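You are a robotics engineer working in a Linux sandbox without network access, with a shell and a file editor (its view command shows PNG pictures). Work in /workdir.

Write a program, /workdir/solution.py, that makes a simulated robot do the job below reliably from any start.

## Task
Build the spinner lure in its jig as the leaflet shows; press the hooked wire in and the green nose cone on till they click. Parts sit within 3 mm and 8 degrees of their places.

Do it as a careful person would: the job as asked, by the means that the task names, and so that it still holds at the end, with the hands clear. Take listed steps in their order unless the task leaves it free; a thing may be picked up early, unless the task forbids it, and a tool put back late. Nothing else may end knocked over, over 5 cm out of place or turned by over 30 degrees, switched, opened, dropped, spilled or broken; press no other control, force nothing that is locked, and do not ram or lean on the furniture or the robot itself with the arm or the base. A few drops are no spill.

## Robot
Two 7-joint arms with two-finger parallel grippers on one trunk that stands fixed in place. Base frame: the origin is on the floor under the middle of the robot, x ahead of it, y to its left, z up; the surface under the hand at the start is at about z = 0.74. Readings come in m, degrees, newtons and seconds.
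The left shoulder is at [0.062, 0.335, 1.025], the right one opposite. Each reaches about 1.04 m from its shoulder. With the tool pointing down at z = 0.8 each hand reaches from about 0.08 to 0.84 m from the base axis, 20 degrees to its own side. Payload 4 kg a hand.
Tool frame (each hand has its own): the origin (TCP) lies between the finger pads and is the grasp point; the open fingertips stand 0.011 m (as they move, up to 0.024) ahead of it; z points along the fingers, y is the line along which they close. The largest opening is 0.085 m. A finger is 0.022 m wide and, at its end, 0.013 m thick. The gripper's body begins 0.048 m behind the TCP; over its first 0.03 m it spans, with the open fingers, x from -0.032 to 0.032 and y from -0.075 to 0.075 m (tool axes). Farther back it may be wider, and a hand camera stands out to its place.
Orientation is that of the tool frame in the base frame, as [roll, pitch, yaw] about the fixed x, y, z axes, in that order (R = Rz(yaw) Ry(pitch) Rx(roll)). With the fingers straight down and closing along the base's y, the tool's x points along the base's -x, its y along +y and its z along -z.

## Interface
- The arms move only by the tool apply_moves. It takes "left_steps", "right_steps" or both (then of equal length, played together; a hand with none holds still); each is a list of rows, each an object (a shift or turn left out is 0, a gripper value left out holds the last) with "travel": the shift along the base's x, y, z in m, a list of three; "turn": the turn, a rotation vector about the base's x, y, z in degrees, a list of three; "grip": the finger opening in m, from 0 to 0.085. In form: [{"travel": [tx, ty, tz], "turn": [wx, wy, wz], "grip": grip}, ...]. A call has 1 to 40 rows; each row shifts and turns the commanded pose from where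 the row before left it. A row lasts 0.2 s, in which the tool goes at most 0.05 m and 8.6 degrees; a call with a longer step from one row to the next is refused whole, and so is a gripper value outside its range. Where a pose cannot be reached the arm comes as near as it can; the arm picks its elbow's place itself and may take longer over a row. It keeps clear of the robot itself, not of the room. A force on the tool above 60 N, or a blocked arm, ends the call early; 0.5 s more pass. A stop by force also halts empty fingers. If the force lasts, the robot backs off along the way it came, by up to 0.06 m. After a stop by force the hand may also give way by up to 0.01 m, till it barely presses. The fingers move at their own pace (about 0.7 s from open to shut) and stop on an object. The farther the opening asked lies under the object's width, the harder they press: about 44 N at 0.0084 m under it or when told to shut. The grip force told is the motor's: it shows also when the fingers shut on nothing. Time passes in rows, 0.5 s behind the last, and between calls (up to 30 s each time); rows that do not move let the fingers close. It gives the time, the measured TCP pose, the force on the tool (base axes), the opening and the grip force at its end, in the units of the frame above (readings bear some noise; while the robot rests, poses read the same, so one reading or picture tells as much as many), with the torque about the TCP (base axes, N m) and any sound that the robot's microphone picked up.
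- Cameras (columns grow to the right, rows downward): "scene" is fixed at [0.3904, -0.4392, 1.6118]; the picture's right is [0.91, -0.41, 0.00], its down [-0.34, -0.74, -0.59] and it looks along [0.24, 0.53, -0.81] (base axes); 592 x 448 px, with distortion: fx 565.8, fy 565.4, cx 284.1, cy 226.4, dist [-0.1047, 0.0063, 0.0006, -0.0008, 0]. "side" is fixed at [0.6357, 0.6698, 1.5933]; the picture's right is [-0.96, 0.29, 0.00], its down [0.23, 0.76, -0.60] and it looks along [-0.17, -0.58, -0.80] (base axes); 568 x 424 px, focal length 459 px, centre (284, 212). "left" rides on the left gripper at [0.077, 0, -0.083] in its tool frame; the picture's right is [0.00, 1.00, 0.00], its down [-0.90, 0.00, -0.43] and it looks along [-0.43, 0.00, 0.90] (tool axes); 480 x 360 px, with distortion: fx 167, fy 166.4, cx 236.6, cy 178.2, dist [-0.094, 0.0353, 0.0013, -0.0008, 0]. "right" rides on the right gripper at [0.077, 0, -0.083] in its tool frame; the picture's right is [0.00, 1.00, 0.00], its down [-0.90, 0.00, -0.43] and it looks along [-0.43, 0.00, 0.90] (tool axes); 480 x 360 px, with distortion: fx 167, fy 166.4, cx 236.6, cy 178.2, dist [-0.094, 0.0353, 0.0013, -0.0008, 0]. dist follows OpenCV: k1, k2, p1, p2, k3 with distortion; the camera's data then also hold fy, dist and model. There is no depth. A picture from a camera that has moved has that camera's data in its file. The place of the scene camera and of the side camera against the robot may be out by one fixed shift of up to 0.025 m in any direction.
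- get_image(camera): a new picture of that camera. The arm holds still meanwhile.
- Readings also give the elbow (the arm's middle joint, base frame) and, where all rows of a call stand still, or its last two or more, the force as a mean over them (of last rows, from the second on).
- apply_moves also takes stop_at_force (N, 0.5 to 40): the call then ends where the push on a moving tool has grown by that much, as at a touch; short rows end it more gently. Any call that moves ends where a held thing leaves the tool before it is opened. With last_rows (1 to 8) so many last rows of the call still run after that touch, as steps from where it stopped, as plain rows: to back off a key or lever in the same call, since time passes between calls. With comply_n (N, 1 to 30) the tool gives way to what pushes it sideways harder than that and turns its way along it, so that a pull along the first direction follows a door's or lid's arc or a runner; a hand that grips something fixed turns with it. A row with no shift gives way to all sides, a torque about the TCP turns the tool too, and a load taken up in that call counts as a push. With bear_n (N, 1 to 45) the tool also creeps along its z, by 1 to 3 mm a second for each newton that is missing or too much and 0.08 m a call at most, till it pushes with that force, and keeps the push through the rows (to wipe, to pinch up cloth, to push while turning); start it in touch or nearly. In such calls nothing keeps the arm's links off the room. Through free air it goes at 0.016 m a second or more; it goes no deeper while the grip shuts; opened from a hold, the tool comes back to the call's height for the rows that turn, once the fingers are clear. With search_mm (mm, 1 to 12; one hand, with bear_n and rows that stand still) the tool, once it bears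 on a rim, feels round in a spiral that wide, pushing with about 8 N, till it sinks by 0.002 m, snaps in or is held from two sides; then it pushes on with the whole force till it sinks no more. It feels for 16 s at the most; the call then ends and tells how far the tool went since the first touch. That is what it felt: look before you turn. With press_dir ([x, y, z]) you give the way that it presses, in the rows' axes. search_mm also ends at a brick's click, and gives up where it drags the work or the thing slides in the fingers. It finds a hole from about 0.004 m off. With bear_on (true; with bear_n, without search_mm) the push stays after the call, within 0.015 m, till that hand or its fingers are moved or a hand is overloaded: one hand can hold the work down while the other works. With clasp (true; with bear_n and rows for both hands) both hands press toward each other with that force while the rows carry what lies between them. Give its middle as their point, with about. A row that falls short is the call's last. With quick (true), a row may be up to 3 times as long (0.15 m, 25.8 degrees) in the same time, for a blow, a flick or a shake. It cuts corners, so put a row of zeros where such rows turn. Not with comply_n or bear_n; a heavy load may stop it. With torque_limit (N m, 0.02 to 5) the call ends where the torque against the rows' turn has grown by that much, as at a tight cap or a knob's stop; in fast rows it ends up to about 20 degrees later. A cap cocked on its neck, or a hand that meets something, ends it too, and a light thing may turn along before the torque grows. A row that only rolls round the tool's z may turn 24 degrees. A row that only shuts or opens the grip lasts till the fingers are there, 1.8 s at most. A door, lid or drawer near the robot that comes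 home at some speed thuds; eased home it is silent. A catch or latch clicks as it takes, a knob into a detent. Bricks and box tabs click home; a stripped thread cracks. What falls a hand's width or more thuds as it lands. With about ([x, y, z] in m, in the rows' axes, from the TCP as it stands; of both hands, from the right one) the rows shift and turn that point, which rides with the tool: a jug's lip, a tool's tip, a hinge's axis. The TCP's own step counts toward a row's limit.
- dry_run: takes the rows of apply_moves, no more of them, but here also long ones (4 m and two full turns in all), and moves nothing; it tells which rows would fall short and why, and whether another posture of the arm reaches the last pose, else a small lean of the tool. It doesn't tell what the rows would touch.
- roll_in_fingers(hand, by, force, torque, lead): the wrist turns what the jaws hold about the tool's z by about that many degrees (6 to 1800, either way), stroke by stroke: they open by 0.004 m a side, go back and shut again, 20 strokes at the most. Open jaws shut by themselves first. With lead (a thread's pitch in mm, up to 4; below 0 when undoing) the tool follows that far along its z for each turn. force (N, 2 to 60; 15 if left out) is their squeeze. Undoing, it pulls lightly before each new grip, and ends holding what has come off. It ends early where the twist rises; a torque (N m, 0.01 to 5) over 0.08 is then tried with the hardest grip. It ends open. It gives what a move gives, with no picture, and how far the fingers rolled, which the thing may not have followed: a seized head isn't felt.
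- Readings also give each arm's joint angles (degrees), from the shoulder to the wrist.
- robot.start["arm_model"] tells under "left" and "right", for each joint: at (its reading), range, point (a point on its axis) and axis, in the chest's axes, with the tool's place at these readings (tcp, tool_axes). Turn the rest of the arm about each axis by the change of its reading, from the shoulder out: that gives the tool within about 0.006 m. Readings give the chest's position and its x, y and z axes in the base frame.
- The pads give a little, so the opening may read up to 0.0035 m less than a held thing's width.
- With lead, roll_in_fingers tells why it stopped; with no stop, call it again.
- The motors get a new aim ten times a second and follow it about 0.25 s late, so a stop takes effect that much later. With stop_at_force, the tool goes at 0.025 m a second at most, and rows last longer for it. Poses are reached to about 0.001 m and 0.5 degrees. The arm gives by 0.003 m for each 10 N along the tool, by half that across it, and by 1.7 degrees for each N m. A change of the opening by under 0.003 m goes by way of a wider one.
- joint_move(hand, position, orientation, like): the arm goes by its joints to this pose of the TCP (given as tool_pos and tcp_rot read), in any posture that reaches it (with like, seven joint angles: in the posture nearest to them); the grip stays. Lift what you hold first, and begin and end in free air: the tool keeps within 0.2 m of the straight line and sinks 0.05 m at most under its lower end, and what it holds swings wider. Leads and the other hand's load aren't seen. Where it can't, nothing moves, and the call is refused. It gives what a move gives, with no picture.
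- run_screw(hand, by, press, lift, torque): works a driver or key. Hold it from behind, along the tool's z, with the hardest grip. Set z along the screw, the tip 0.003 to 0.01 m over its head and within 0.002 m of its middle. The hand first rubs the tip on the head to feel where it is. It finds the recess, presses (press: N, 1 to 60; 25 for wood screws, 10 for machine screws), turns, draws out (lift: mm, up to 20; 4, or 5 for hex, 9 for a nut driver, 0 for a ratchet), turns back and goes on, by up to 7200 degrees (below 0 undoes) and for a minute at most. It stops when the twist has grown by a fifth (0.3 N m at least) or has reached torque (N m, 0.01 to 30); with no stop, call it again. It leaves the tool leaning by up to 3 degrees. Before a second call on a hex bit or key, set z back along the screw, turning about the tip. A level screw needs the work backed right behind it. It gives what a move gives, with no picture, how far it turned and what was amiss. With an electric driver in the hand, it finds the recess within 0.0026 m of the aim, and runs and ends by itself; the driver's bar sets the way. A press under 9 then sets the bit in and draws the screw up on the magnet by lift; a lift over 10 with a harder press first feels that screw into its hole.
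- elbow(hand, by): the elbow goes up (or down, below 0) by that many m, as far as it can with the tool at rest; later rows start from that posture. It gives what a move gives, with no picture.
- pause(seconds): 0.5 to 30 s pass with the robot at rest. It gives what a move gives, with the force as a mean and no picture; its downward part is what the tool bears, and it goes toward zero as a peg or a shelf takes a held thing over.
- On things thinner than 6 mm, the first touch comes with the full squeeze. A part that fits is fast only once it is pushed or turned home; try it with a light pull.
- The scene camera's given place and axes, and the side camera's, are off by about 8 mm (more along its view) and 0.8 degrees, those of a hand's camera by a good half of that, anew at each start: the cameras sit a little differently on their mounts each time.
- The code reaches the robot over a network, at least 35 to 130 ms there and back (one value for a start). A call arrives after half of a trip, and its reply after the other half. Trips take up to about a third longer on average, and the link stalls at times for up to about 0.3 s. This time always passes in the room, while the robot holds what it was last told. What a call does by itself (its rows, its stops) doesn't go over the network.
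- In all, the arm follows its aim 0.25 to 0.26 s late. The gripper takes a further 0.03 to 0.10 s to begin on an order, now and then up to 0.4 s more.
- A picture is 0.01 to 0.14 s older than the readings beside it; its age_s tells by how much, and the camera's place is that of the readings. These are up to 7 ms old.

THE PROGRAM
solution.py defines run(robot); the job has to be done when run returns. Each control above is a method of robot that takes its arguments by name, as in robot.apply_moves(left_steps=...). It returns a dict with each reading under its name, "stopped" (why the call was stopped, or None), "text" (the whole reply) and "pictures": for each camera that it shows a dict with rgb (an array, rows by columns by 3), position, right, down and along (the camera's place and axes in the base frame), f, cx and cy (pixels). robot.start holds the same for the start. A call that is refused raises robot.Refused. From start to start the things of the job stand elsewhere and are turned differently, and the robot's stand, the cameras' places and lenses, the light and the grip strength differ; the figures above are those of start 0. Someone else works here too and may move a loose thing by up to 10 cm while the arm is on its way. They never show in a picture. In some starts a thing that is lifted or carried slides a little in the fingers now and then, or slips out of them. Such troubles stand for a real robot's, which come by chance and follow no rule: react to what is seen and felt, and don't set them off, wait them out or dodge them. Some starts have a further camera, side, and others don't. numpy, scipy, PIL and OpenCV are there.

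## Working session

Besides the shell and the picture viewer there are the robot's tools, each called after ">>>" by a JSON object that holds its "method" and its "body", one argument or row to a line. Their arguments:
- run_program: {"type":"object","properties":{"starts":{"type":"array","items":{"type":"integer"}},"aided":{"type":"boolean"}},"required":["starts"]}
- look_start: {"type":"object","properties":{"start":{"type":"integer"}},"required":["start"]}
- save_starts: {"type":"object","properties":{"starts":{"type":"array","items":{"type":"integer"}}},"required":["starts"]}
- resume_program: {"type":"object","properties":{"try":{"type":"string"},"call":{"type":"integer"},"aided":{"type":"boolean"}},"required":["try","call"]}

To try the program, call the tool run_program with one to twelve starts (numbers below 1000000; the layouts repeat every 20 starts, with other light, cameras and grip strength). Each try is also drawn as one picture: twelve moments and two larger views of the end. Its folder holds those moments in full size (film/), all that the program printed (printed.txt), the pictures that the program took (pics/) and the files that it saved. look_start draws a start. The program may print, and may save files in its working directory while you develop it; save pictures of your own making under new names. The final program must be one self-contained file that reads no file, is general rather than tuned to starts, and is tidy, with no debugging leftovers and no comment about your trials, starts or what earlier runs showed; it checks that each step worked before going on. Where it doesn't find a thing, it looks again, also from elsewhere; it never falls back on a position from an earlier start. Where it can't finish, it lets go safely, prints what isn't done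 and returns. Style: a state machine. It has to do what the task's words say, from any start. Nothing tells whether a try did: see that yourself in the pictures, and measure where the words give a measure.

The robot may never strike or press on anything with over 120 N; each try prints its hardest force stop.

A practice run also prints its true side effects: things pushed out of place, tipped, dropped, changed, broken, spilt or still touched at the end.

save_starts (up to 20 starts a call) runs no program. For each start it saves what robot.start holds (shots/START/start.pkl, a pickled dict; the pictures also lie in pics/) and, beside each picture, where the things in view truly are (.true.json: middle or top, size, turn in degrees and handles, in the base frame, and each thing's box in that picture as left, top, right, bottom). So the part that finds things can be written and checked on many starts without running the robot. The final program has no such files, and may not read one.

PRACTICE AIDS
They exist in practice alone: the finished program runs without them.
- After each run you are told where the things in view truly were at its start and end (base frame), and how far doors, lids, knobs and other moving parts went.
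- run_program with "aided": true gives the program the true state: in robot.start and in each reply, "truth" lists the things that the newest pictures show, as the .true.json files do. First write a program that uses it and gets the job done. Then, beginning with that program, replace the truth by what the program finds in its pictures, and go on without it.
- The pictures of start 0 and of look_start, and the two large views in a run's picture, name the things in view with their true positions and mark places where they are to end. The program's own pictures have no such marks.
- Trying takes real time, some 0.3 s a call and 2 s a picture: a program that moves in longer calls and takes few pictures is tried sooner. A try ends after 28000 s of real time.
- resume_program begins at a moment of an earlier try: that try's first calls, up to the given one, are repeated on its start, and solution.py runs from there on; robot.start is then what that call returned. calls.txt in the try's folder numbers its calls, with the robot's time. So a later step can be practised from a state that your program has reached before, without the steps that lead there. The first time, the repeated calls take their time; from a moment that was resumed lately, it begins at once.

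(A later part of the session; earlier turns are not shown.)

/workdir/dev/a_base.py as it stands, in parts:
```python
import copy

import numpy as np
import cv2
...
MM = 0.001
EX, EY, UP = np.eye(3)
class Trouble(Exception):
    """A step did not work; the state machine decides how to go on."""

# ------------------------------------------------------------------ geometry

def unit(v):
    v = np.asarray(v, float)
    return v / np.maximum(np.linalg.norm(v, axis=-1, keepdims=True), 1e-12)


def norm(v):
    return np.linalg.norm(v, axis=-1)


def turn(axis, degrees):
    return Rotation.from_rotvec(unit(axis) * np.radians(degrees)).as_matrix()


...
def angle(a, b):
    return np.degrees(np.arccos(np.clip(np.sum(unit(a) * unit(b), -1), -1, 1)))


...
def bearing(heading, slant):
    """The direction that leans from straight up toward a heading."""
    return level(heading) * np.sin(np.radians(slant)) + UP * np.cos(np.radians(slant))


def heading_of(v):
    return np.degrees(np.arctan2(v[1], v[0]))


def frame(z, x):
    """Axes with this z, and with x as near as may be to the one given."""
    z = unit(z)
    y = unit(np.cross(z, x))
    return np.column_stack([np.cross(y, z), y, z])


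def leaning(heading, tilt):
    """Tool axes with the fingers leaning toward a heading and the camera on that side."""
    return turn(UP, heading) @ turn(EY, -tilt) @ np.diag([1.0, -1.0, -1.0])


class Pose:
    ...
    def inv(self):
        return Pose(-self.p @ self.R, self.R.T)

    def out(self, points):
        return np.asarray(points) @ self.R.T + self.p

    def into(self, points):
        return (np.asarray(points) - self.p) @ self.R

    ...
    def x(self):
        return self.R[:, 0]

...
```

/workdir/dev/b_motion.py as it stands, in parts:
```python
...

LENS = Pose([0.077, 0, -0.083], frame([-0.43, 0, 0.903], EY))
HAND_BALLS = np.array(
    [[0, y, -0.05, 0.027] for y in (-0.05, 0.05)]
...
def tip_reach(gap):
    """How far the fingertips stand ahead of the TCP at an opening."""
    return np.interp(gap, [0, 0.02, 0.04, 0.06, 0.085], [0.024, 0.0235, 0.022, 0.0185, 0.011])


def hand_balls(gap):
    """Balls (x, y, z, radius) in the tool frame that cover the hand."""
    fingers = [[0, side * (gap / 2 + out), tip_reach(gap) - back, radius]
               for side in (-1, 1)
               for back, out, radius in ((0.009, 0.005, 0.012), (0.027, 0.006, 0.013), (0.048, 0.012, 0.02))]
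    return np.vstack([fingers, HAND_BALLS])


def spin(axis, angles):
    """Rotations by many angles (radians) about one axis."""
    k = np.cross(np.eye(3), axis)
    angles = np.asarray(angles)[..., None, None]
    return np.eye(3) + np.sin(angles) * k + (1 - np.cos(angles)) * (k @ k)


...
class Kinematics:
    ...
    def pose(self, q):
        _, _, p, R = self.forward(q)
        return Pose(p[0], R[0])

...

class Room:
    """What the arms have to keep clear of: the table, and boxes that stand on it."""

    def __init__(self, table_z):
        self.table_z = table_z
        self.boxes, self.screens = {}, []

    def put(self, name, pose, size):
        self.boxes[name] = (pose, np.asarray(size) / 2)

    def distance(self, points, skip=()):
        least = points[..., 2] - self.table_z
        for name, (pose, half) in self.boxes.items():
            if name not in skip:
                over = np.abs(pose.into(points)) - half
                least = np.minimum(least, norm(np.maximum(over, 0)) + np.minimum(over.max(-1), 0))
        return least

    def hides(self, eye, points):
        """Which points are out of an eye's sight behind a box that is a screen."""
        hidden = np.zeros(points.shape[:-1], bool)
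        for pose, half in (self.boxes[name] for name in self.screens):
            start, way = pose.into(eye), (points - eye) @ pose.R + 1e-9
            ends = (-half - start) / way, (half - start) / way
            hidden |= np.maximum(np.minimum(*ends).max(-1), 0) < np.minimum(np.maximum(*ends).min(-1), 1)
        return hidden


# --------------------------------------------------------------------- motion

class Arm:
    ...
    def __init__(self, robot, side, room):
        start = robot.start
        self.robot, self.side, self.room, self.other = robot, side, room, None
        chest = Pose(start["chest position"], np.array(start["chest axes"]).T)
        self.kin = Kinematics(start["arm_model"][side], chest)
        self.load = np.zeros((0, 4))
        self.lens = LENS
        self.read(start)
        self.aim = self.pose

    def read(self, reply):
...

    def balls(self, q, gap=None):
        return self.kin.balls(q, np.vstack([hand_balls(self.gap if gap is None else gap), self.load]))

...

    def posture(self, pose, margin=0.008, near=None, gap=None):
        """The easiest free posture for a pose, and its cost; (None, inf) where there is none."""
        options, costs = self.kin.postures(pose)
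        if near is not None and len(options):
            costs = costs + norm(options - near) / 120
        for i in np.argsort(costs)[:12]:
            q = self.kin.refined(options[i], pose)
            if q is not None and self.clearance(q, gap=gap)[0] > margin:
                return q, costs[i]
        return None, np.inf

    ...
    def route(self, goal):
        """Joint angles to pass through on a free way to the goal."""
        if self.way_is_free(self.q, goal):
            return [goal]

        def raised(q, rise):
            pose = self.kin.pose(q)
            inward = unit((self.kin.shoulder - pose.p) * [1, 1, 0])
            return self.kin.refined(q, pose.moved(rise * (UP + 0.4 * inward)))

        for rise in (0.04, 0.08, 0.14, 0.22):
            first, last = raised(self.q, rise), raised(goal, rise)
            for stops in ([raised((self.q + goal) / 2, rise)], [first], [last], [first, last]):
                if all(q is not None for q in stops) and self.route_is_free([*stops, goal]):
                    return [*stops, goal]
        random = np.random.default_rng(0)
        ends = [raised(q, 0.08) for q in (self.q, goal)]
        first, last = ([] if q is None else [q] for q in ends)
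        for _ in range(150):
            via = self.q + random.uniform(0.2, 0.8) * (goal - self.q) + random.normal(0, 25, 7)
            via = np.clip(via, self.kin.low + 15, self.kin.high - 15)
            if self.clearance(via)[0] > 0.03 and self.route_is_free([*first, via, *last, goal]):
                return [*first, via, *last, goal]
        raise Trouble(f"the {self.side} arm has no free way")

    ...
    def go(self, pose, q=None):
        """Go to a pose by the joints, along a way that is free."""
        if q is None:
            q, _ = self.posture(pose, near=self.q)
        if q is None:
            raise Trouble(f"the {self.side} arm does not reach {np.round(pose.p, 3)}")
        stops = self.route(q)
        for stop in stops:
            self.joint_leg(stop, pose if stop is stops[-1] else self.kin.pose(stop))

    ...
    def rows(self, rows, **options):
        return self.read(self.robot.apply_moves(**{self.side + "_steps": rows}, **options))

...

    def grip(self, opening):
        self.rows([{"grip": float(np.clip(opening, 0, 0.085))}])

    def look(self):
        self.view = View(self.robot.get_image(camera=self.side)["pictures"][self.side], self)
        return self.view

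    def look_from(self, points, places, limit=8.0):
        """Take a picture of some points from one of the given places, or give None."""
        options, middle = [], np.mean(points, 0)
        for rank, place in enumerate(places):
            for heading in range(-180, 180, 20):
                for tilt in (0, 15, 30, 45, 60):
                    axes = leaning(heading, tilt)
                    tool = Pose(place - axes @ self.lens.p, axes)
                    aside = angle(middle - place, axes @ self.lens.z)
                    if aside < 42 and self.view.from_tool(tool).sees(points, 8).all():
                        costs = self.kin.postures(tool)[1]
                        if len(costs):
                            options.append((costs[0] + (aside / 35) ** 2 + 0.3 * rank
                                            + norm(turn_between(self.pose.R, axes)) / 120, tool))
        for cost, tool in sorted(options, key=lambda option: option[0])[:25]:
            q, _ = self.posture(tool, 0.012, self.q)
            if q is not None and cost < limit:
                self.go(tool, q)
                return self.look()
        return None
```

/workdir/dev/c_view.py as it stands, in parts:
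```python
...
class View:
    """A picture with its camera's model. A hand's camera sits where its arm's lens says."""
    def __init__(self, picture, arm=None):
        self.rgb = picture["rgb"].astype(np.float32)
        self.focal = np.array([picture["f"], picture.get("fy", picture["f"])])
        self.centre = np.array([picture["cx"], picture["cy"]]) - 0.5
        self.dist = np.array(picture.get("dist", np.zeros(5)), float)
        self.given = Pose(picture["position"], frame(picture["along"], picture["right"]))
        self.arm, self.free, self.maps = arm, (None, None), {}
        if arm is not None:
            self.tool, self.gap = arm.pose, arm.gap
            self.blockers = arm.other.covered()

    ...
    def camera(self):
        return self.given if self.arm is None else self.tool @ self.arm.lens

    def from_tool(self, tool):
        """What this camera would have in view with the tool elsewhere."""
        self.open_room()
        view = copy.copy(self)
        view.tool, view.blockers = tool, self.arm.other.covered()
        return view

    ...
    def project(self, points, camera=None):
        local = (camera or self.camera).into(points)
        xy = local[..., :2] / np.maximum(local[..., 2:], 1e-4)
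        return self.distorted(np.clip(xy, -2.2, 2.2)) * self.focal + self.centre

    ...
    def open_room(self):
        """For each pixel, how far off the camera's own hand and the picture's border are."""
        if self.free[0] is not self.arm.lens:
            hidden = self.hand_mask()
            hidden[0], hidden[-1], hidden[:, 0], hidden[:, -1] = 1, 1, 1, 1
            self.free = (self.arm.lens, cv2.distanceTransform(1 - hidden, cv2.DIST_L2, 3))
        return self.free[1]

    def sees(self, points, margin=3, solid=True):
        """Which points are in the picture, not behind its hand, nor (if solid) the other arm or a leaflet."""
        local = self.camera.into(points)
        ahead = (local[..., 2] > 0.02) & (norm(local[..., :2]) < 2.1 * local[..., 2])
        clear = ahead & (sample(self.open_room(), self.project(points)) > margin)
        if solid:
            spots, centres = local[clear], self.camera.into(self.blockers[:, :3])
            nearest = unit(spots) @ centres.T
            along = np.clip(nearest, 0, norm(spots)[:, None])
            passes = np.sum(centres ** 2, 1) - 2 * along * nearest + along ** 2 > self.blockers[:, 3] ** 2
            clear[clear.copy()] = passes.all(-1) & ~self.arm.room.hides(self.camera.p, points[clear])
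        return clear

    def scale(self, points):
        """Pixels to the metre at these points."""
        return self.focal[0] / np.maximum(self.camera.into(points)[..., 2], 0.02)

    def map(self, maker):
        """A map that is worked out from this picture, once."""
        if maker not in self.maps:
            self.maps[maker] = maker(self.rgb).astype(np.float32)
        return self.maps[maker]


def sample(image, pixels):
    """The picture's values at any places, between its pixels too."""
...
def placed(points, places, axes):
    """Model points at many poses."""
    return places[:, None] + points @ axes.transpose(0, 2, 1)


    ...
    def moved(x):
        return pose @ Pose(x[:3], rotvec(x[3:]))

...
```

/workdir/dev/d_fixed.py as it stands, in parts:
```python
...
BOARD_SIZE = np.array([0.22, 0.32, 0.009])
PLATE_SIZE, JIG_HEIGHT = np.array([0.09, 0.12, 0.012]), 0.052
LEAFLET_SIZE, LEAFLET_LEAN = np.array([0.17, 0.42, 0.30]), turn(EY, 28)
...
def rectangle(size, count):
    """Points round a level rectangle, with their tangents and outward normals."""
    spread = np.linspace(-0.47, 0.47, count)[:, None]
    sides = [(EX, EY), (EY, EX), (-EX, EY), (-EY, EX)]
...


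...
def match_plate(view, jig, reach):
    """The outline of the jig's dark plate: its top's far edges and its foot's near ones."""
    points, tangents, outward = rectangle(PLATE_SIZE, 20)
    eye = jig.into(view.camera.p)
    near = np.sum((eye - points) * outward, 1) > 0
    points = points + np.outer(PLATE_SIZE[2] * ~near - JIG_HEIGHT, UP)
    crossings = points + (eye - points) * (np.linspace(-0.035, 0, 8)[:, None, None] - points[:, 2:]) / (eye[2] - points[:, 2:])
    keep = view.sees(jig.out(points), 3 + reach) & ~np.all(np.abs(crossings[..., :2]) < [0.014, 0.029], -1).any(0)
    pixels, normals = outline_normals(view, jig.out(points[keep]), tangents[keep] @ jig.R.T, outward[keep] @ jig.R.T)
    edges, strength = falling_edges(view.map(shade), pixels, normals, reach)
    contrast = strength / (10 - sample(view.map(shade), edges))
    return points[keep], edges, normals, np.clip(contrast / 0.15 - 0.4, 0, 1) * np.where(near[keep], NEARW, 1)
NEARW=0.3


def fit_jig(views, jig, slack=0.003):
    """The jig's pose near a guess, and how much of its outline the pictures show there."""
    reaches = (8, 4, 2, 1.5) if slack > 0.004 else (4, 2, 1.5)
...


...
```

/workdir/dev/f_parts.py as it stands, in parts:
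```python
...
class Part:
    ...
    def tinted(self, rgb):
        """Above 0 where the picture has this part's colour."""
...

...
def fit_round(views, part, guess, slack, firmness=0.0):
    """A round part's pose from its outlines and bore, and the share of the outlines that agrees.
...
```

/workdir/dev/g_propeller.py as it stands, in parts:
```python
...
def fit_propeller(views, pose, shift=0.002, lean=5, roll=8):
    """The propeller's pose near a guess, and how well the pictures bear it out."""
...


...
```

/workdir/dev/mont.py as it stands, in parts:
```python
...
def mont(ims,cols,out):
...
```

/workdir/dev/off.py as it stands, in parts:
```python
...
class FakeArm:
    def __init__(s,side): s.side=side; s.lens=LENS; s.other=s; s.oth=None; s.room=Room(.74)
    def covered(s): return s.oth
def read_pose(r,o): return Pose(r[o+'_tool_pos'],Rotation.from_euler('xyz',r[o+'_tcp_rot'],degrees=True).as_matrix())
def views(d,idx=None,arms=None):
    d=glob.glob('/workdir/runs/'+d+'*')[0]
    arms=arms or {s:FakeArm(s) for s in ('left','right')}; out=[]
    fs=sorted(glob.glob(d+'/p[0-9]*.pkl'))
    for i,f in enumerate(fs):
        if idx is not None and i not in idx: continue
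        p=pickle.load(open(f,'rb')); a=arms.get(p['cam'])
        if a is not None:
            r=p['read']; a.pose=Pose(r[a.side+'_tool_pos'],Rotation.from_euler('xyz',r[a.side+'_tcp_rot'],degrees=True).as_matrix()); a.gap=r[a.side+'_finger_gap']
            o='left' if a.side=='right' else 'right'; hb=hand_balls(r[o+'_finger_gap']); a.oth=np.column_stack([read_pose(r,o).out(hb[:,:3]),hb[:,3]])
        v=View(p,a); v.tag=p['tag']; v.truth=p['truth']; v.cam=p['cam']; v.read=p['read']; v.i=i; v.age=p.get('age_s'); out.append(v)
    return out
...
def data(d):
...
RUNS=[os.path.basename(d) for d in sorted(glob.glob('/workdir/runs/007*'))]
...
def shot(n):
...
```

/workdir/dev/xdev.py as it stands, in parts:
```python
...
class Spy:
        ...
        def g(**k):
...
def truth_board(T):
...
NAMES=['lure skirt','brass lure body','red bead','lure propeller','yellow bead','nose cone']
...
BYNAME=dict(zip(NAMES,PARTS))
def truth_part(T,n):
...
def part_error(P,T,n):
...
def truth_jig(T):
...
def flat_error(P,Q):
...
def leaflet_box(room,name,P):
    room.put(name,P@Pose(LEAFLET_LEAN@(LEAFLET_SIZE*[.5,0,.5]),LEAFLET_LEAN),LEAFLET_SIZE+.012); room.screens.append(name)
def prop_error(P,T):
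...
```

View /workdir/v/a.png

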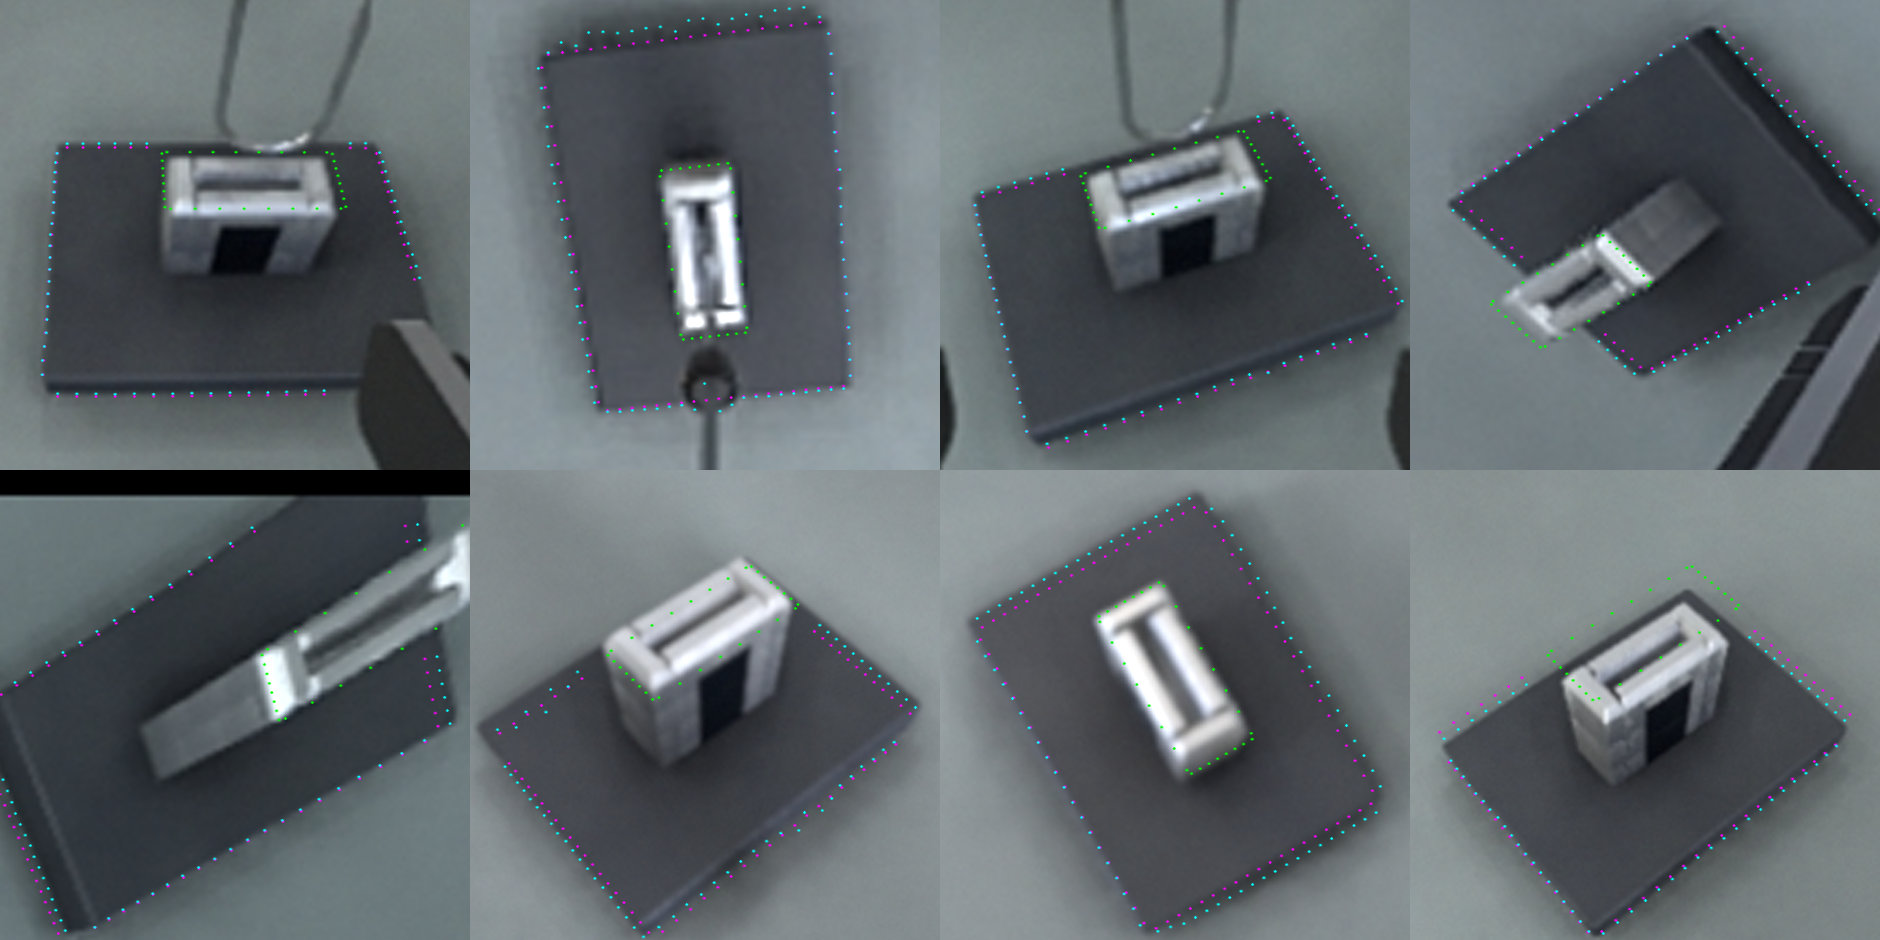

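```bash
cd /workdir/dev; python3 - <<'E'
s=open('d_fixed.py').read()
s=s.replace('''    points = points + np.outer(PLATE_SIZE[2] * ~near - JIG_HEIGHT, UP)
''','''    upward = np.outer(1 - 2 * near, UP)
    points = points + (upward + UP) * PLATE_SIZE[2] / 2 - JIG_HEIGHT * UP
    touching = unit(np.cross(tangents, eye - points))
    points += PLATE_BEVEL * (touching * np.sign(np.sum(touching * outward, 1))[:, None] - outward - upward)
''')
s=s.replace("PLATE_SIZE, JIG_HEIGHT = np.array([0.09, 0.12, 0.012]), 0.052","PLATE_SIZE, PLATE_BEVEL, JIG_HEIGHT = np.array([0.09, 0.12, 0.012]), 0.003, 0.052")
open('d_fixed.py','w').write(s)
E
python3 - <<'E'
exec(open('off.py').read())
D=[]
for r in RUNS+['008_start22','008_start25','008_start39']:
    V=data(r); D.append([v for v in V if v.tag in('rcal','survey','start','over','taken')])
for PLATE_BEVEL in (0,.002,.003,.004):
    E=[]
    for V in D:
        J=truth_jig(V[-1].truth)
        for v in V:
            pts,edges,nm,w=match_plate(v,J,3)
            if len(pts):
                e=np.sum((edges-v.project(J.out(pts)))*nm,1); sl=angle(v.camera.p-J.out(pts),UP); 
                E.append(np.column_stack([e,pts[:,2]<-.046,v.scale(J.out(pts)),w,sl]))
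    E=np.vstack(E); E=E[E[:,3]>.1]
    print(PLATE_BEVEL,[['%.2f/%.2f'%(np.median(e),np.median(np.abs(e-np.median(e)))) for lo,hi in ((0,600),(600,900),(900,3000)) for e in [E[(E[:,1]==k)&(E[:,2]>lo)&(E[:,2]<hi),0]]] for k in (0,1)])
E
```

```text
0 [['0.44/0.31', '0.48/0.46', '3.00/0.00'], ['-0.31/0.47', '-1.50/0.44', '3.00/0.00']]
0.002 [['0.67/0.33', '0.69/0.50', '1.97/1.03'], ['-0.20/0.39', '-0.87/0.40', '3.00/0.00']]
0.003 [['0.78/0.35', '0.78/0.52', '1.05/1.35'], ['-0.12/0.36', '-0.56/0.38', '2.53/0.47']]
0.004 [['0.91/0.38', '0.91/0.53', '0.90/0.50'], ['-0.03/0.34', '-0.26/0.35', '2.35/0.65']]
```

```bash
cd /workdir/dev; python3 - <<'E'
s=open('d_fixed.py').read()
old=s[s.index("    upward = np.outer(1 - 2 * near"):s.index("    crossings =")]
s=s.replace(old,"    points = points + np.outer(np.where(near, ZB, ZT) - JIG_HEIGHT, UP) + DS*outward\n")
s=s.replace("PLATE_SIZE, PLATE_BEVEL, JIG_HEIGHT = np.array([0.09, 0.12, 0.012]), 0.003, 0.052","PLATE_SIZE, JIG_HEIGHT = np.array([0.09, 0.12, 0.012]), 0.052")
open('d_fixed.py','w').write(s)
E
python3 - <<'E'
exec(open('off.py').read())
D=[]
for r in RUNS+['008_start22','008_start25','008_start39']:
    V=data(r); D.append([v for v in V if v.tag in('rcal','survey','start','over','taken')])
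ZB,ZT,DS=0.001,.012,0
F=[]
for V in D:
    J=truth_jig(V[0].truth)
    for v in V:
        pts,edges,nm,w=match_plate(v,J,3); k=w>.1
        if k.sum(): F.append((v,J,pts[k],edges[k],nm[k]))
def res(x):
    out=[]
    for v,J,pts,edges,nm in F:
        near=pts[:,2]<-.046; o=np.sign(pts)*(np.abs(pts)>[.0449,.0599,9])
        out.append(np.sum((edges-v.project(J.out(pts+np.outer(np.where(near,x[0],x[1]),UP)+x[2]*o)))*nm,1)-x[3])
    return np.concatenate(out)
for fix in (0,1):
    r=least_squares(lambda x:res(x*[1,1,1,fix]),np.zeros(4),loss='cauchy',f_scale=.4,x_scale=[1e-3,1e-3,1e-3,1]); print(r.x,np.median(np.abs(r.fun)),len(r.fun))
E
```

```text
[0.002  0.0026 0.     0.    ] 0.327099383430339 5116
[ 0.002   0.0025 -0.0003  0.2269] 0.32345122865177545 5116
```

```bash
cd /workdir/dev; python3 - <<'E'
s=open('d_fixed.py').read()
s=s.replace("np.where(near, ZB, ZT) - JIG_HEIGHT, UP) + DS*outward","np.where(near, 0.003, PLATE_SIZE[2]) - JIG_HEIGHT, UP)")
s=s.replace("[0.09, 0.12, 0.012]","[0.09, 0.12, 0.0144]")
s=s.replace("np.where(near[keep], NEARW, 1)\nNEARW=0.3\n","np.where(near[keep], 0.4, 1)\n")
open('d_fixed.py','w').write(s)
E
python3 - <<'E'
exec(open('off.py').read())
for r in RUNS[::2]+['008_start22','008_start25','008_start39']:
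    V=data(r); J=truth_jig(V[0].truth); out=[]
    for W in ([v for v in V if v.cam=='right' and v.tag in ('start','rcal')],[v for v in V if v.tag=='survey'],[v for v in V if v.tag=='over']):
        if W: P,sc=fit_jig(W,J.moved([.002,-.002,0])); out.append(flat_error(P,J)+' s%.1f'%sc)
    print(r,*out,sep=' | ')
E
```

```text
007_start20 | [-0.5 -0.2 -0. ] -0.2 s3.0 | [ 0.8  0.1 -0. ] 0.2 s1.4
007_start23 | [ 0.7 -0.2  0. ] 0.1 s3.4 | [-0.2 -1.9  0. ] -0.1 s1.8
007_start27 | [-0.6  0.1  0. ] -0.2 s2.7 | [ 0.2 -0.4 -0. ] 0.0 s1.5
007_start29 | [ 0.6 -0.1  0. ] 0.2 s2.8 | [ 0.1 -0.4 -0. ] 0.0 s1.4
007_start34 | [ 1.7  0.7 -0. ] 0.3 s2.8 | [ 0.9 -0.3 -0. ] 0.3 s2.0
007_start38 | [0. 0. 0.] -0.2 s2.2 | [ 0.5 -0.2 -0. ] 0.1 s1.1
008_start22 | [ 0.8  0.5 -0. ] 0.2 s2.9 | [ 1.2 -1.4  0. ] 0.1 s3.6 | [ 0.1  0.3 -0. ] 0.3 s2.6
008_start25 | [ 0.1 -1.1  0. ] 0.0 s2.2 | [ 0.7 -0.4 -0. ] 0.0 s1.4 | [ 0.4 -0.2 -0. ] 0.3 s2.6
008_start39 | [ 0.4 -1.1  0. ] -0.0 s3.1 | [ 0.3 -0.2 -0. ] 0.1 s2.2 | [ 0.7 -0.3  0. ] 0.3 s2.7
```

```bash
cd /workdir/dev; python3 - <<'E'
exec(open('off.py').read())
ims=[]
x,y=np.meshgrid(np.arange(.13,-.13,-.0012),np.arange(.18,-.18,-.0012),indexing='ij')
for n in range(20):
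    s,T,room,L,R=shot(n); B=truth_board(T); G=B.out(np.stack([x,y,0*x+.034],-1))
    v=L.view; im=np.clip(sample(v.rgb,v.project(G))*1.3,0,255).astype(np.uint8).copy()
    c=np.array([.055,.105]); 
    cv2.rectangle(im,(int((.18-c[1]-.025)/.0012),int((.13-c[0]-.0125)/.0012)),(int((.18-c[1]+.025)/.0012),int((.13-c[0]+.0125)/.0012)),(255,0,255))
    ims.append(im)
mont(ims,5,'../v/a.png')
E
```

```text
(no output)
```

View /workdir/v/a.png

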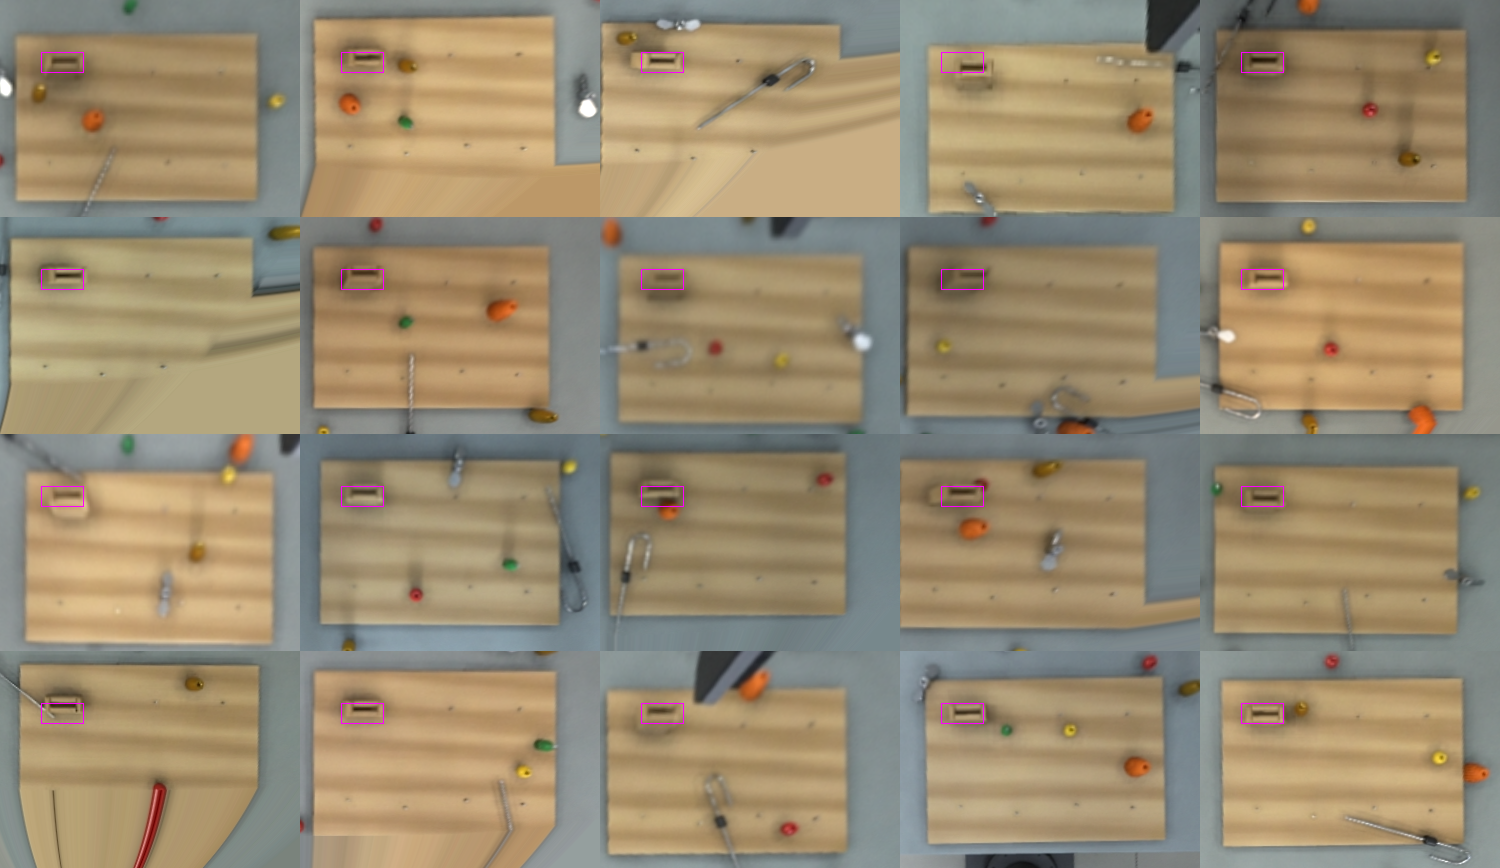

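```bash
cd /workdir/dev; cat > /tmp/eye.py <<'E'
def metal_on_green(rgb):
    return rgb[..., 0] / (rgb[..., 1] + 10)


def fit_eye(views, pose):
    """The cone's pose with x in the plane of its eye, from pictures that look along the cone."""
    ring = np.array([[RR * np.sin(a), 0, CONE.half + 0.003 + RR * np.cos(a)] for a in np.radians([-90,-65,-45,-25,0,25,45,65,90])])
    points = np.vstack([ring, ring + SS * EY, ring - SS * EY])
    weights = np.repeat([1, -0.5, -0.5], len(ring)) / len(ring)
    above = [view for view in views if angle(view.camera.p - pose.p, pose.z) < 28 and view.sees(pose.p[None], 0)[0]]
    if not above:
        return None

    def score(places, axes):
        return sum(view.scale(pose.p) ** 3 * sample(view.map(metal_on_green), view.project(placed(points, places, axes))) @ weights
                   for view in above)

    shifts = np.array([[x, y, 0] for x in np.linspace(-1.2, 1.2, 9) for y in np.linspace(-1.2, 1.2, 9)]) * MM
    turns = [pose.R @ turn(UP, heading) for heading in range(0, 180, 2)]
    scores = np.array([score(pose.out(shifts), np.tile(R, (len(shifts), 1, 1))).max() for R in turns])
    return Pose(pose.p, turns[ndimage.gaussian_filter1d(scores, 4, mode="wrap").argmax()])
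E
python3 - <<'E'
exec(open('off.py').read()); exec(open('/tmp/eye.py').read())
n='nose cone'; D=[]
for r in RUNS:
    C=[v for v in data(r) if v.tag==n]; Q,sh=fit_round(C,CONE,Pose(truth_part(C[-1].truth,n)),.01); D.append((C,Q,C[-1].truth[n]['yaw']))
V=data('009_start22')
for tag in (':above',':down',':lifted',':over'):
    C=[v for v in V if v.tag==n+tag and v.cam=='left']; Q,sh=fit_round(C,CONE,Pose(truth_part(C[-1].truth,n)),np.array([.003,.003,.001]),2); D.append((C,Q,C[-1].truth[n]['yaw']))
def m2(rgb): return -CONE.tinted(rgb)
def m3(rgb): return rgb[...,0]
for m in (metal_on_green,m2,m3):
  metal_on_green=m
  for RR,SS in ((.0025,.002),(.003,.002),(.002,.0018)):
    e=[(heading_of(fit_eye(C,Q).x)-y+90)%180-90 for C,Q,y in D]; print(m.__name__,RR,SS,np.round(e),'%.1f'%np.std(e))
for n in NAMES:
  for tag in (':lifted',':over'):
    v=[v for v in V if v.tag==n+tag and v.cam=='left'][0]; T=v.truth; g=Pose(truth_part(T,n)+[.001,.001,0],turn(UP,heading_of(v.tool.z)))
    if 'prop' in n: P,sh=fit_propeller([v],g,np.array([.002,.001,.001]),5,3); print(n,tag,'%.2f'%sh,prop_error(P,T),np.round(v.tool.into(P.p)*1000,1))
    else: P,sh=fit_round([v],BYNAME[n],g,np.array([.003,.002,.001]),1); print(n,tag,'%.2f'%sh,part_error(P,T,n),np.round(v.tool.into(P.p)*1000,1))
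E
```

```text
metal_on_green 0.0025 0.002 [  4.  -2.  -1.   4.   5. -14.   0.   6.  17.   9.   2.   2.   2.   2.   0.   0.] 6.1
metal_on_green 0.003 0.002 [  6.  -2.  -1.   6.   5. -10.   2.   6.  17.   7.   0.   2.   4.   2.   0.   0.] 5.5
metal_on_green 0.002 0.0018 [  4.  -2.  -1.   2.   7. -18.   0.   4.  15.   9.   6.   8.   2.   2.  -2.   0.] 6.9
m2 0.0025 0.002 [ 10.  -6.  -1.   4.   9. -18.   6.   6.  17.   9.   4.   4.  -0.   2.   0.   0.] 7.5
m2 0.003 0.002 [ 12.  -6.   1.   6.   7. -22.   4.   6.  19.   7.  -4.   4.   2.   2.   0.   0.] 8.5
m2 0.002 0.0018 [  8.  -8.  -3.   4.  11. -20.   8.   6.  17.   9.  10.   6.  -0.  -0.  -2.   0.] 8.5
m3 0.0025 0.002 [  4.  -4.  -1.   6.   7. -30.   2.   6.  19.   5.  -2.   2.  -0.  -0.   0.   0.] 9.5
m3 0.003 0.002 [  8.  -2.  -1.   6.   5. -38.   2.   8.  21.   5.  -4.   4.   2.   2.   0.   0.] 11.5
m3 0.002 0.0018 [  4.  -8.  -5.   4.   7. -28.   4.   6.  17.   7.  36.   4.  -0.  -0.  -2.   0.] 12.6
lure skirt :lifted 1.00 [1.  0.5 0.1] tilt 0/0 [-4.6  0.  14.4]
lure skirt :over 1.00 [-0.8  2.   0. ] tilt 2/0 [-4.5 -0.5 13.5]
brass lure body :lifted 1.00 [ 0.6  0.3 -0.2] tilt 7/0 [-2.9  0.1 13.5]
brass lure body :over 0.62 [-0.6  1.2 -0.2] tilt 3/0 [-2.6 -0.  13.2]
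red bead :lifted 1.00 [ 1.1  0.5 -0.3] tilt 2/0 [-8.   0.  18.8]
red bead :over 1.00 [ 0.3  1.4 -0.3] tilt 23/0 [-8.2 -0.4 18.7]
lure propeller :lifted 0.58 [ 0.5 -1.  -1.6] yaw -1 tilt 6/0 [-8.5  0.2 19.4]
lure propeller :over 0.43 [0.4 1.6 1.7] yaw -4 tilt 6/0 [-7.1 -0.5 17.4]
yellow bead :lifted 1.00 [-0.8  1.1 -0.3] tilt 2/0 [-7.5 -0.2 19.4]
yellow bead :over 0.95 [-0.5  1.4 -0.3] tilt 1/0 [-7.9 -0.2 20. ]
nose cone :lifted 1.00 [-0.7 -1.1 -0.1] tilt 1/0 [-5.5 -0.2 16.4]
nose cone :over 1.00 [-0.1  1.2 -0.1] tilt 1/1 [-5.5 -0.4 16.3]
```

```bash
cd /workdir/dev; python3 - <<'E'
exec(open('off.py').read())
V=data('009_start22')
print(V[0].arm.lens.p-LENS.p)
for n in NAMES:
  if 'prop' in n: continue
  for tag in (':above',':down',':lifted',':over'):
    v=[v for v in V if v.tag==n+tag and v.cam=='left'][0]; T=v.truth; g=Pose(truth_part(T,n),turn(UP,heading_of(v.tool.z)))
    P,sh=fit_round([v],BYNAME[n],g,np.array([.003,.003,.0003]),50); print('%-24s'%(n+tag),'%.2f'%sh,np.round(g.into(P.p)*1000,1),'truth in tool',np.round(v.tool.into(g.p)*1000,1),'hd %.0f'%heading_of(v.tool.z),'given-cal',np.round(g.R.T@(v.given.p-v.camera.p)*1000,1),v.age)
E
```

```text
[-0.0011  0.0049  0.0073]
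lure skirt:above         1.00 [-0.3 -0.1  0. ] truth in tool [-34.1   0.2  53.3] hd -150 given-cal [-4.5  5.2  5.4] 0.041
lure skirt:down          1.00 [-0.5  0.1 -0. ] truth in tool [-3.6  0.5 14.3] hd -150 given-cal [-4.3  5.2  5.6] 0.041
lure skirt:lifted        1.00 [-1.1  0.1  0. ] truth in tool [-3.8  0.1 15.1] hd -149 given-cal [-4.4  5.3  5.3] 0.028
lure skirt:over          1.00 [-1.9  0.1  0. ] truth in tool [-2.9 -0.1 14.8] hd -60 given-cal [-3.3  5.2  5.6] 0.02
brass lure body:above    1.00 [-1.2  0.1 -0. ] truth in tool [-33.   -0.3  53.5] hd -150 given-cal [-4.3  5.2  5.6] 0.018
brass lure body:down     0.90 [-1.2 -0.2 -0.1] truth in tool [-2.   0.7 14.1] hd -150 given-cal [-4.1  5.1  5.6] 0.021
brass lure body:lifted   1.00 [-0.7  0.2 -0. ] truth in tool [-2.2  0.2 13.7] hd -150 given-cal [-4.1  5.1  5.3] 0.031
brass lure body:over     0.62 [-1.4  0.1 -0. ] truth in tool [-1.4  0.1 13.9] hd -60 given-cal [-3.2  5.7  5.6] 0.017
red bead:above           1.00 [-0.8 -0.5 -0. ] truth in tool [-37.8   0.3  58.4] hd -150 given-cal [-3.9  5.2  5.3] 0.027
red bead:down            1.00 [-1.  -0.5 -0. ] truth in tool [-7.5  0.2 19.9] hd -150 given-cal [-4.1  5.1  5.4] 0.034
red bead:lifted          1.00 [-1.2  0.2 -0. ] truth in tool [-6.8  0.2 19.3] hd -150 given-cal [-4.5  5.5  5.7] 0.044
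red bead:over            1.00 [-1.   0.8 -0. ] truth in tool [-7.2  0.5 19.1] hd -60 given-cal [-3.6  5.3  5.9] 0.024
yellow bead:above        1.00 [-0.5 -0.6 -0. ] truth in tool [-37.6  -0.   59. ] hd -75 given-cal [-3.5  5.6  5.7] 0.026
yellow bead:down         1.00 [-0.8 -0.3 -0. ] truth in tool [-7.6  0.3 20.5] hd -75 given-cal [-3.8  5.5  5.6] 0.037
yellow bead:lifted       1.00 [-1.2 -0.6 -0. ] truth in tool [-6.3 -0.7 20. ] hd -75 given-cal [-3.4  5.8  5.8] 0.013
yellow bead:over         0.95 [-1.4  0.2 -0. ] truth in tool [-6.6  0.  20.6] hd -60 given-cal [-3.2  5.7  5.7] 0.038
nose cone:above          1.00 [-0.3 -0.2 -0. ] truth in tool [-35.6  -0.4  56.7] hd 94 given-cal [-3.9  4.   5.3] 0.028
nose cone:down           0.93 [-0.2 -0.2 -0. ] truth in tool [-4.7 -0.3 16. ] hd 94 given-cal [-3.9  4.3  5.4] 0.035
nose cone:lifted         1.00 [-1.1  0.8 -0. ] truth in tool [-4.6  0.5 17. ] hd 94 given-cal [-3.8  4.1  5.5] 0.028
nose cone:over           1.00 [-1.2 -0.2 -0. ] truth in tool [-4.4 -0.5 16.9] hd -90 given-cal [-3.9  5.4  5.1] 0.044
```

```bash
cd /workdir/dev; python3 - <<'E'
# ---------------- motion
s=open('b_motion.py').read()
old=s[s.index("    def hides(self, eye"):s.index("# --------------------------------------------------------------------- motion")]
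s=s.replace(old,'''    def screen(self, name, pose, size):
        self.put(name, pose, size)
        self.screens[name] = self.boxes[name]


''').replace("self.boxes, self.screens = {}, []","self.boxes, self.screens = {}, {}")
s=s.replace('''def spin(axis''','''def finger_boxes(gap):
    """The middles of both fingers' ends in the tool frame, and their half size."""
    return (np.array([[0, side * (gap / 2 + 0.0065), tip_reach(gap) - 0.02] for side in (-1, 1)]),
            np.array([0.011, 0.0065, 0.02]))


def spin(axis''')
s=s.replace('''    fingers = [[0, side * (gap / 2 + out), tip_reach(gap) - back, radius]
               for side in (-1, 1)
               for back, out, radius in ((0.009, 0.005, 0.012), (0.027, 0.006, 0.013), (0.048, 0.012, 0.02))]
''','''    fingers = [[0, side * (gap / 2 + out), tip_reach(gap) - back, radius]
               for back, out, radius in ((0.009, 0.005, 0.012), (0.027, 0.006, 0.013), (0.052, 0.012, 0.018))
               for side in (-1, 1)]
''').replace('''"""Balls (x, y, z, radius) in the tool frame that cover the hand."""''','''"""Balls (x, y, z, radius) in the tool frame that cover the hand, the first four its fingers' ends."""''')
s=s.replace('''class Room:''','''def box_distance(local, half):
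    over = np.abs(local) - half
    return norm(np.maximum(over, 0)) + np.minimum(over.max(-1), 0)


def behind_box(eye, points, pose, half):
    """Which points a box hides from an eye."""
    start, way = pose.into(eye), (points - eye) @ pose.R + 1e-9
    ends = (-half - start) / way, (half - start) / way
    return np.maximum(np.minimum(*ends).max(-1), 0) < np.minimum(np.maximum(*ends).min(-1), 1)


def balls_at(pose, balls):
    return np.column_stack([pose.out(balls[:, :3]), balls[:, 3]])


class Room:''')
s=s.replace('''                over = np.abs(pose.into(points)) - half
                least = np.minimum(least, norm(np.maximum(over, 0)) + np.minimum(over.max(-1), 0))
''','''                least = np.minimum(least, box_distance(pose.into(points), half))
''')
s=s.replace('''        self.load = np.zeros((0, 4))
        self.lens = LENS
        self.read(start)
        self.aim = self.pose
''','''        self.thing, self.held = None, None
        self.lens = LENS
        self.read(start)
        self.aim = self.pose
        self.view = View(start["pictures"][side], self) if side in start["pictures"] else None
''' if False else '''        self.thing, self.held = None, None
        self.lens, self.view = LENS, None
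        self.read(start)
        self.aim = self.pose
''')
old=s[s.index("    def balls(self, q, gap=None):"):s.index("    def posture(self, pose")]
s=s.replace(old,'''    def hold(self, thing, pose):
        """Note that the hand has a thing, which is now at this pose."""
        self.thing, self.held = thing, self.pose.inv() @ pose

    @property
    def load(self):
        """Where the held thing is."""
        return self.pose @ self.held

    def tool_for(self, pose):
        """The tool's pose that puts the held thing at a pose."""
        return pose @ self.held.inv()

    def balls(self, q, gap=None):
        carried = [] if self.thing is None else [balls_at(self.held, self.thing.balls[::3])]
        return self.kin.balls(q, np.vstack([hand_balls(self.gap if gap is None else gap), *carried]))

    def shape(self):
        """Balls that cover this arm where it now is, and boxes for its fingers' ends."""
        centres, radii = self.kin.balls(self.q, hand_balls(self.gap)[4:])
        middles, half = finger_boxes(self.gap)
        return (np.column_stack([centres[0] + self.pose.p - self.kin.pose(self.q).p, radii]),
                [(self.pose @ Pose(middle), half + 1.2 * MM) for middle in middles])

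    def clearance(self, q, gap=None, reaching=False):
        """The room left round the arm at each row of joint angles; reaching, it may go in among the parts."""
        centres, radii = self.balls(q, gap)
        others, other_radii = self.other.balls(self.other.q)
        to_arm = (norm(centres[:, :, None] - others[0]) - other_radii).min(-1) - 0.01
        to_post = norm(centres[..., :2] - [-0.02, 0]) - 0.06
        to_room = self.room.distance(centres, ("parts",) if reaching else ())
        return (np.minimum(to_room, np.minimum(to_arm, to_post)) - radii)[:, 4 * reaching:].min(-1)

''')
old=s[s.index("    def grip(self, opening):"):]
s=s.replace(old,'''    def grip(self, opening):
        self.rows([{"grip": float(np.clip(opening, 0, 0.085))}])

    def release(self, opening):
        self.grip(opening)
        self.thing = None

    def look(self):
        self.view = View(self.robot.get_image(camera=self.side)["pictures"][self.side], self)
        return self.view

    def look_at(self, points, distances, headings, slants, rises=(5, 18, -8)):
        """A list with a picture of some points, empty where the arm can take none.

        The camera looks toward a heading, a slant off straight down, and has the first point
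        a rise above the picture's middle. What is listed first is preferred.
        """
        points, options = np.atleast_2d(points), []
        for ranked in itertools.product(*map(enumerate, (distances, headings, slants, rises))):
            ranks, (distance, heading, slant, rise) = zip(*ranked)
            axes = leaning(heading, slant + LENS_DIP - rise)
            tool = Pose(points[0] + distance * bearing(heading + 180, slant) - axes @ self.lens.p, axes)
            if self.room.distance(tool.p) > 0.02 and self.view.from_tool(tool).sees(points, 8).all():
                postures, costs = self.kin.postures(tool)
                if len(costs):
                    options.append(((costs + norm(postures - self.q) / 120).min()
                                    + np.dot(ranks, [1, 2 / len(headings) ** 2 * (len(headings) < 9) * 3, 0.8, 0.2]), tool))
        for _, tool in sorted(options, key=lambda option: option[0])[:40]:
            q, _ = self.posture(tool, 0.01, self.q)
            if q is not None:
                try:
                    self.go(tool, q)
                except NoWay:
                    continue
                return [self.look()]
        return []


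''')
s=s.replace("np.dot(ranks, [1, 2 / len(headings) ** 2 * (len(headings) < 9) * 3, 0.8, 0.2])","np.dot(ranks, [1, 0.5 * (len(headings) < 9), 0.8, 0.2])")
s=s.replace('raise Trouble(f"the {self.side} arm has no free way")','raise NoWay(f"the {self.side} arm has no free way")')
s=s.replace('raise Trouble(f"the {self.side} arm does not reach','raise NoWay(f"the {self.side} arm does not reach')
s=s.replace("LENS = Pose([0.077, 0, -0.083], frame([-0.43, 0, 0.903], EY))\n","LENS, LENS_DIP = Pose([0.077, 0, -0.083], frame([-0.43, 0, 0.903], EY)), 25.5\n")
open('b_motion.py','w').write(s)
s=open('a_base.py').read()
s=s.replace("import copy\n","import copy\nimport itertools\n").replace('''

# ------------------------------------------------------------------ geometry''','''

class NoWay(Trouble):
    """An arm has no free way to a pose, and has not moved."""


# ------------------------------------------------------------------ geometry''')
open('a_base.py','w').write(s)
# ---------------- view
s=open('c_view.py').read()
s=s.replace("self.blockers = arm.other.covered()","self.other_arm = arm.other.shape()").replace("view.tool, view.blockers = tool, self.arm.other.covered()","view.tool, view.other_arm = tool, self.arm.other.shape()")
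s=s.replace('''        self.open_room()
        view = copy.copy(self)
''','''        if abs(self.gap - self.arm.gap) > 0.002:
            self = copy.copy(self)
            self.gap, self.free = self.arm.gap, (None, None)
            self.arm.view = self
        self.open_room()
        view = copy.copy(self)
''' if False else '''        self.open_room()
        view = copy.copy(self)
''')
old=s[s.index("        if solid:\n"):s.index("        return clear")]
s=s.replace(old,'''        if solid and clear.any():
            balls, fingers = self.other_arm
            spots, centres = local[clear], self.camera.into(balls[:, :3])
            nearest = unit(spots) @ centres.T
            along = np.clip(nearest, 0, norm(spots)[:, None])
            hidden = np.any(np.sum(centres ** 2, 1) - 2 * along * nearest + along ** 2 < balls[:, 3] ** 2, -1)
            for box in (*fingers, *self.arm.room.screens.values()):
                hidden |= behind_box(self.camera.p, points[clear], *box)
            clear[clear.copy()] = ~hidden
''')
open('c_view.py','w').write(s)
s=open('off.py').read()
s=s.replace("def covered(s): return s.oth","def shape(s): return s.oth")
s=s.replace("a.oth=np.column_stack([read_pose(r,o).out(hb[:,:3]),hb[:,3]])","mi,ha=finger_boxes(r[o+'_finger_gap']); a.oth=(balls_at(read_pose(r,o),hb[4:]),[(read_pose(r,o)@Pose(m),ha+.0012) for m in mi])")
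open('off.py','w').write(s)
s=open('xdev.py').read()
s=s.replace("room.put(name,P@Pose(LEAFLET_LEAN@(LEAFLET_SIZE*[.5,0,.5]),LEAFLET_LEAN),LEAFLET_SIZE+.012); room.screens.append(name)","room.screen(name,P@Pose(LEAFLET_LEAN@(LEAFLET_SIZE*[.5,0,.5]),LEAFLET_LEAN),LEAFLET_SIZE+.012)")
open('xdev.py','w').write(s)
E
grep -n "hand_mask\|self.gap" c_view.py
```

```text
14:            self.tool, self.gap = arm.pose, arm.gap
52:    def hand_mask(self):
54:        half, tip = self.gap / 2, tip_reach(self.gap)
71:            hidden = self.hand_mask()
```

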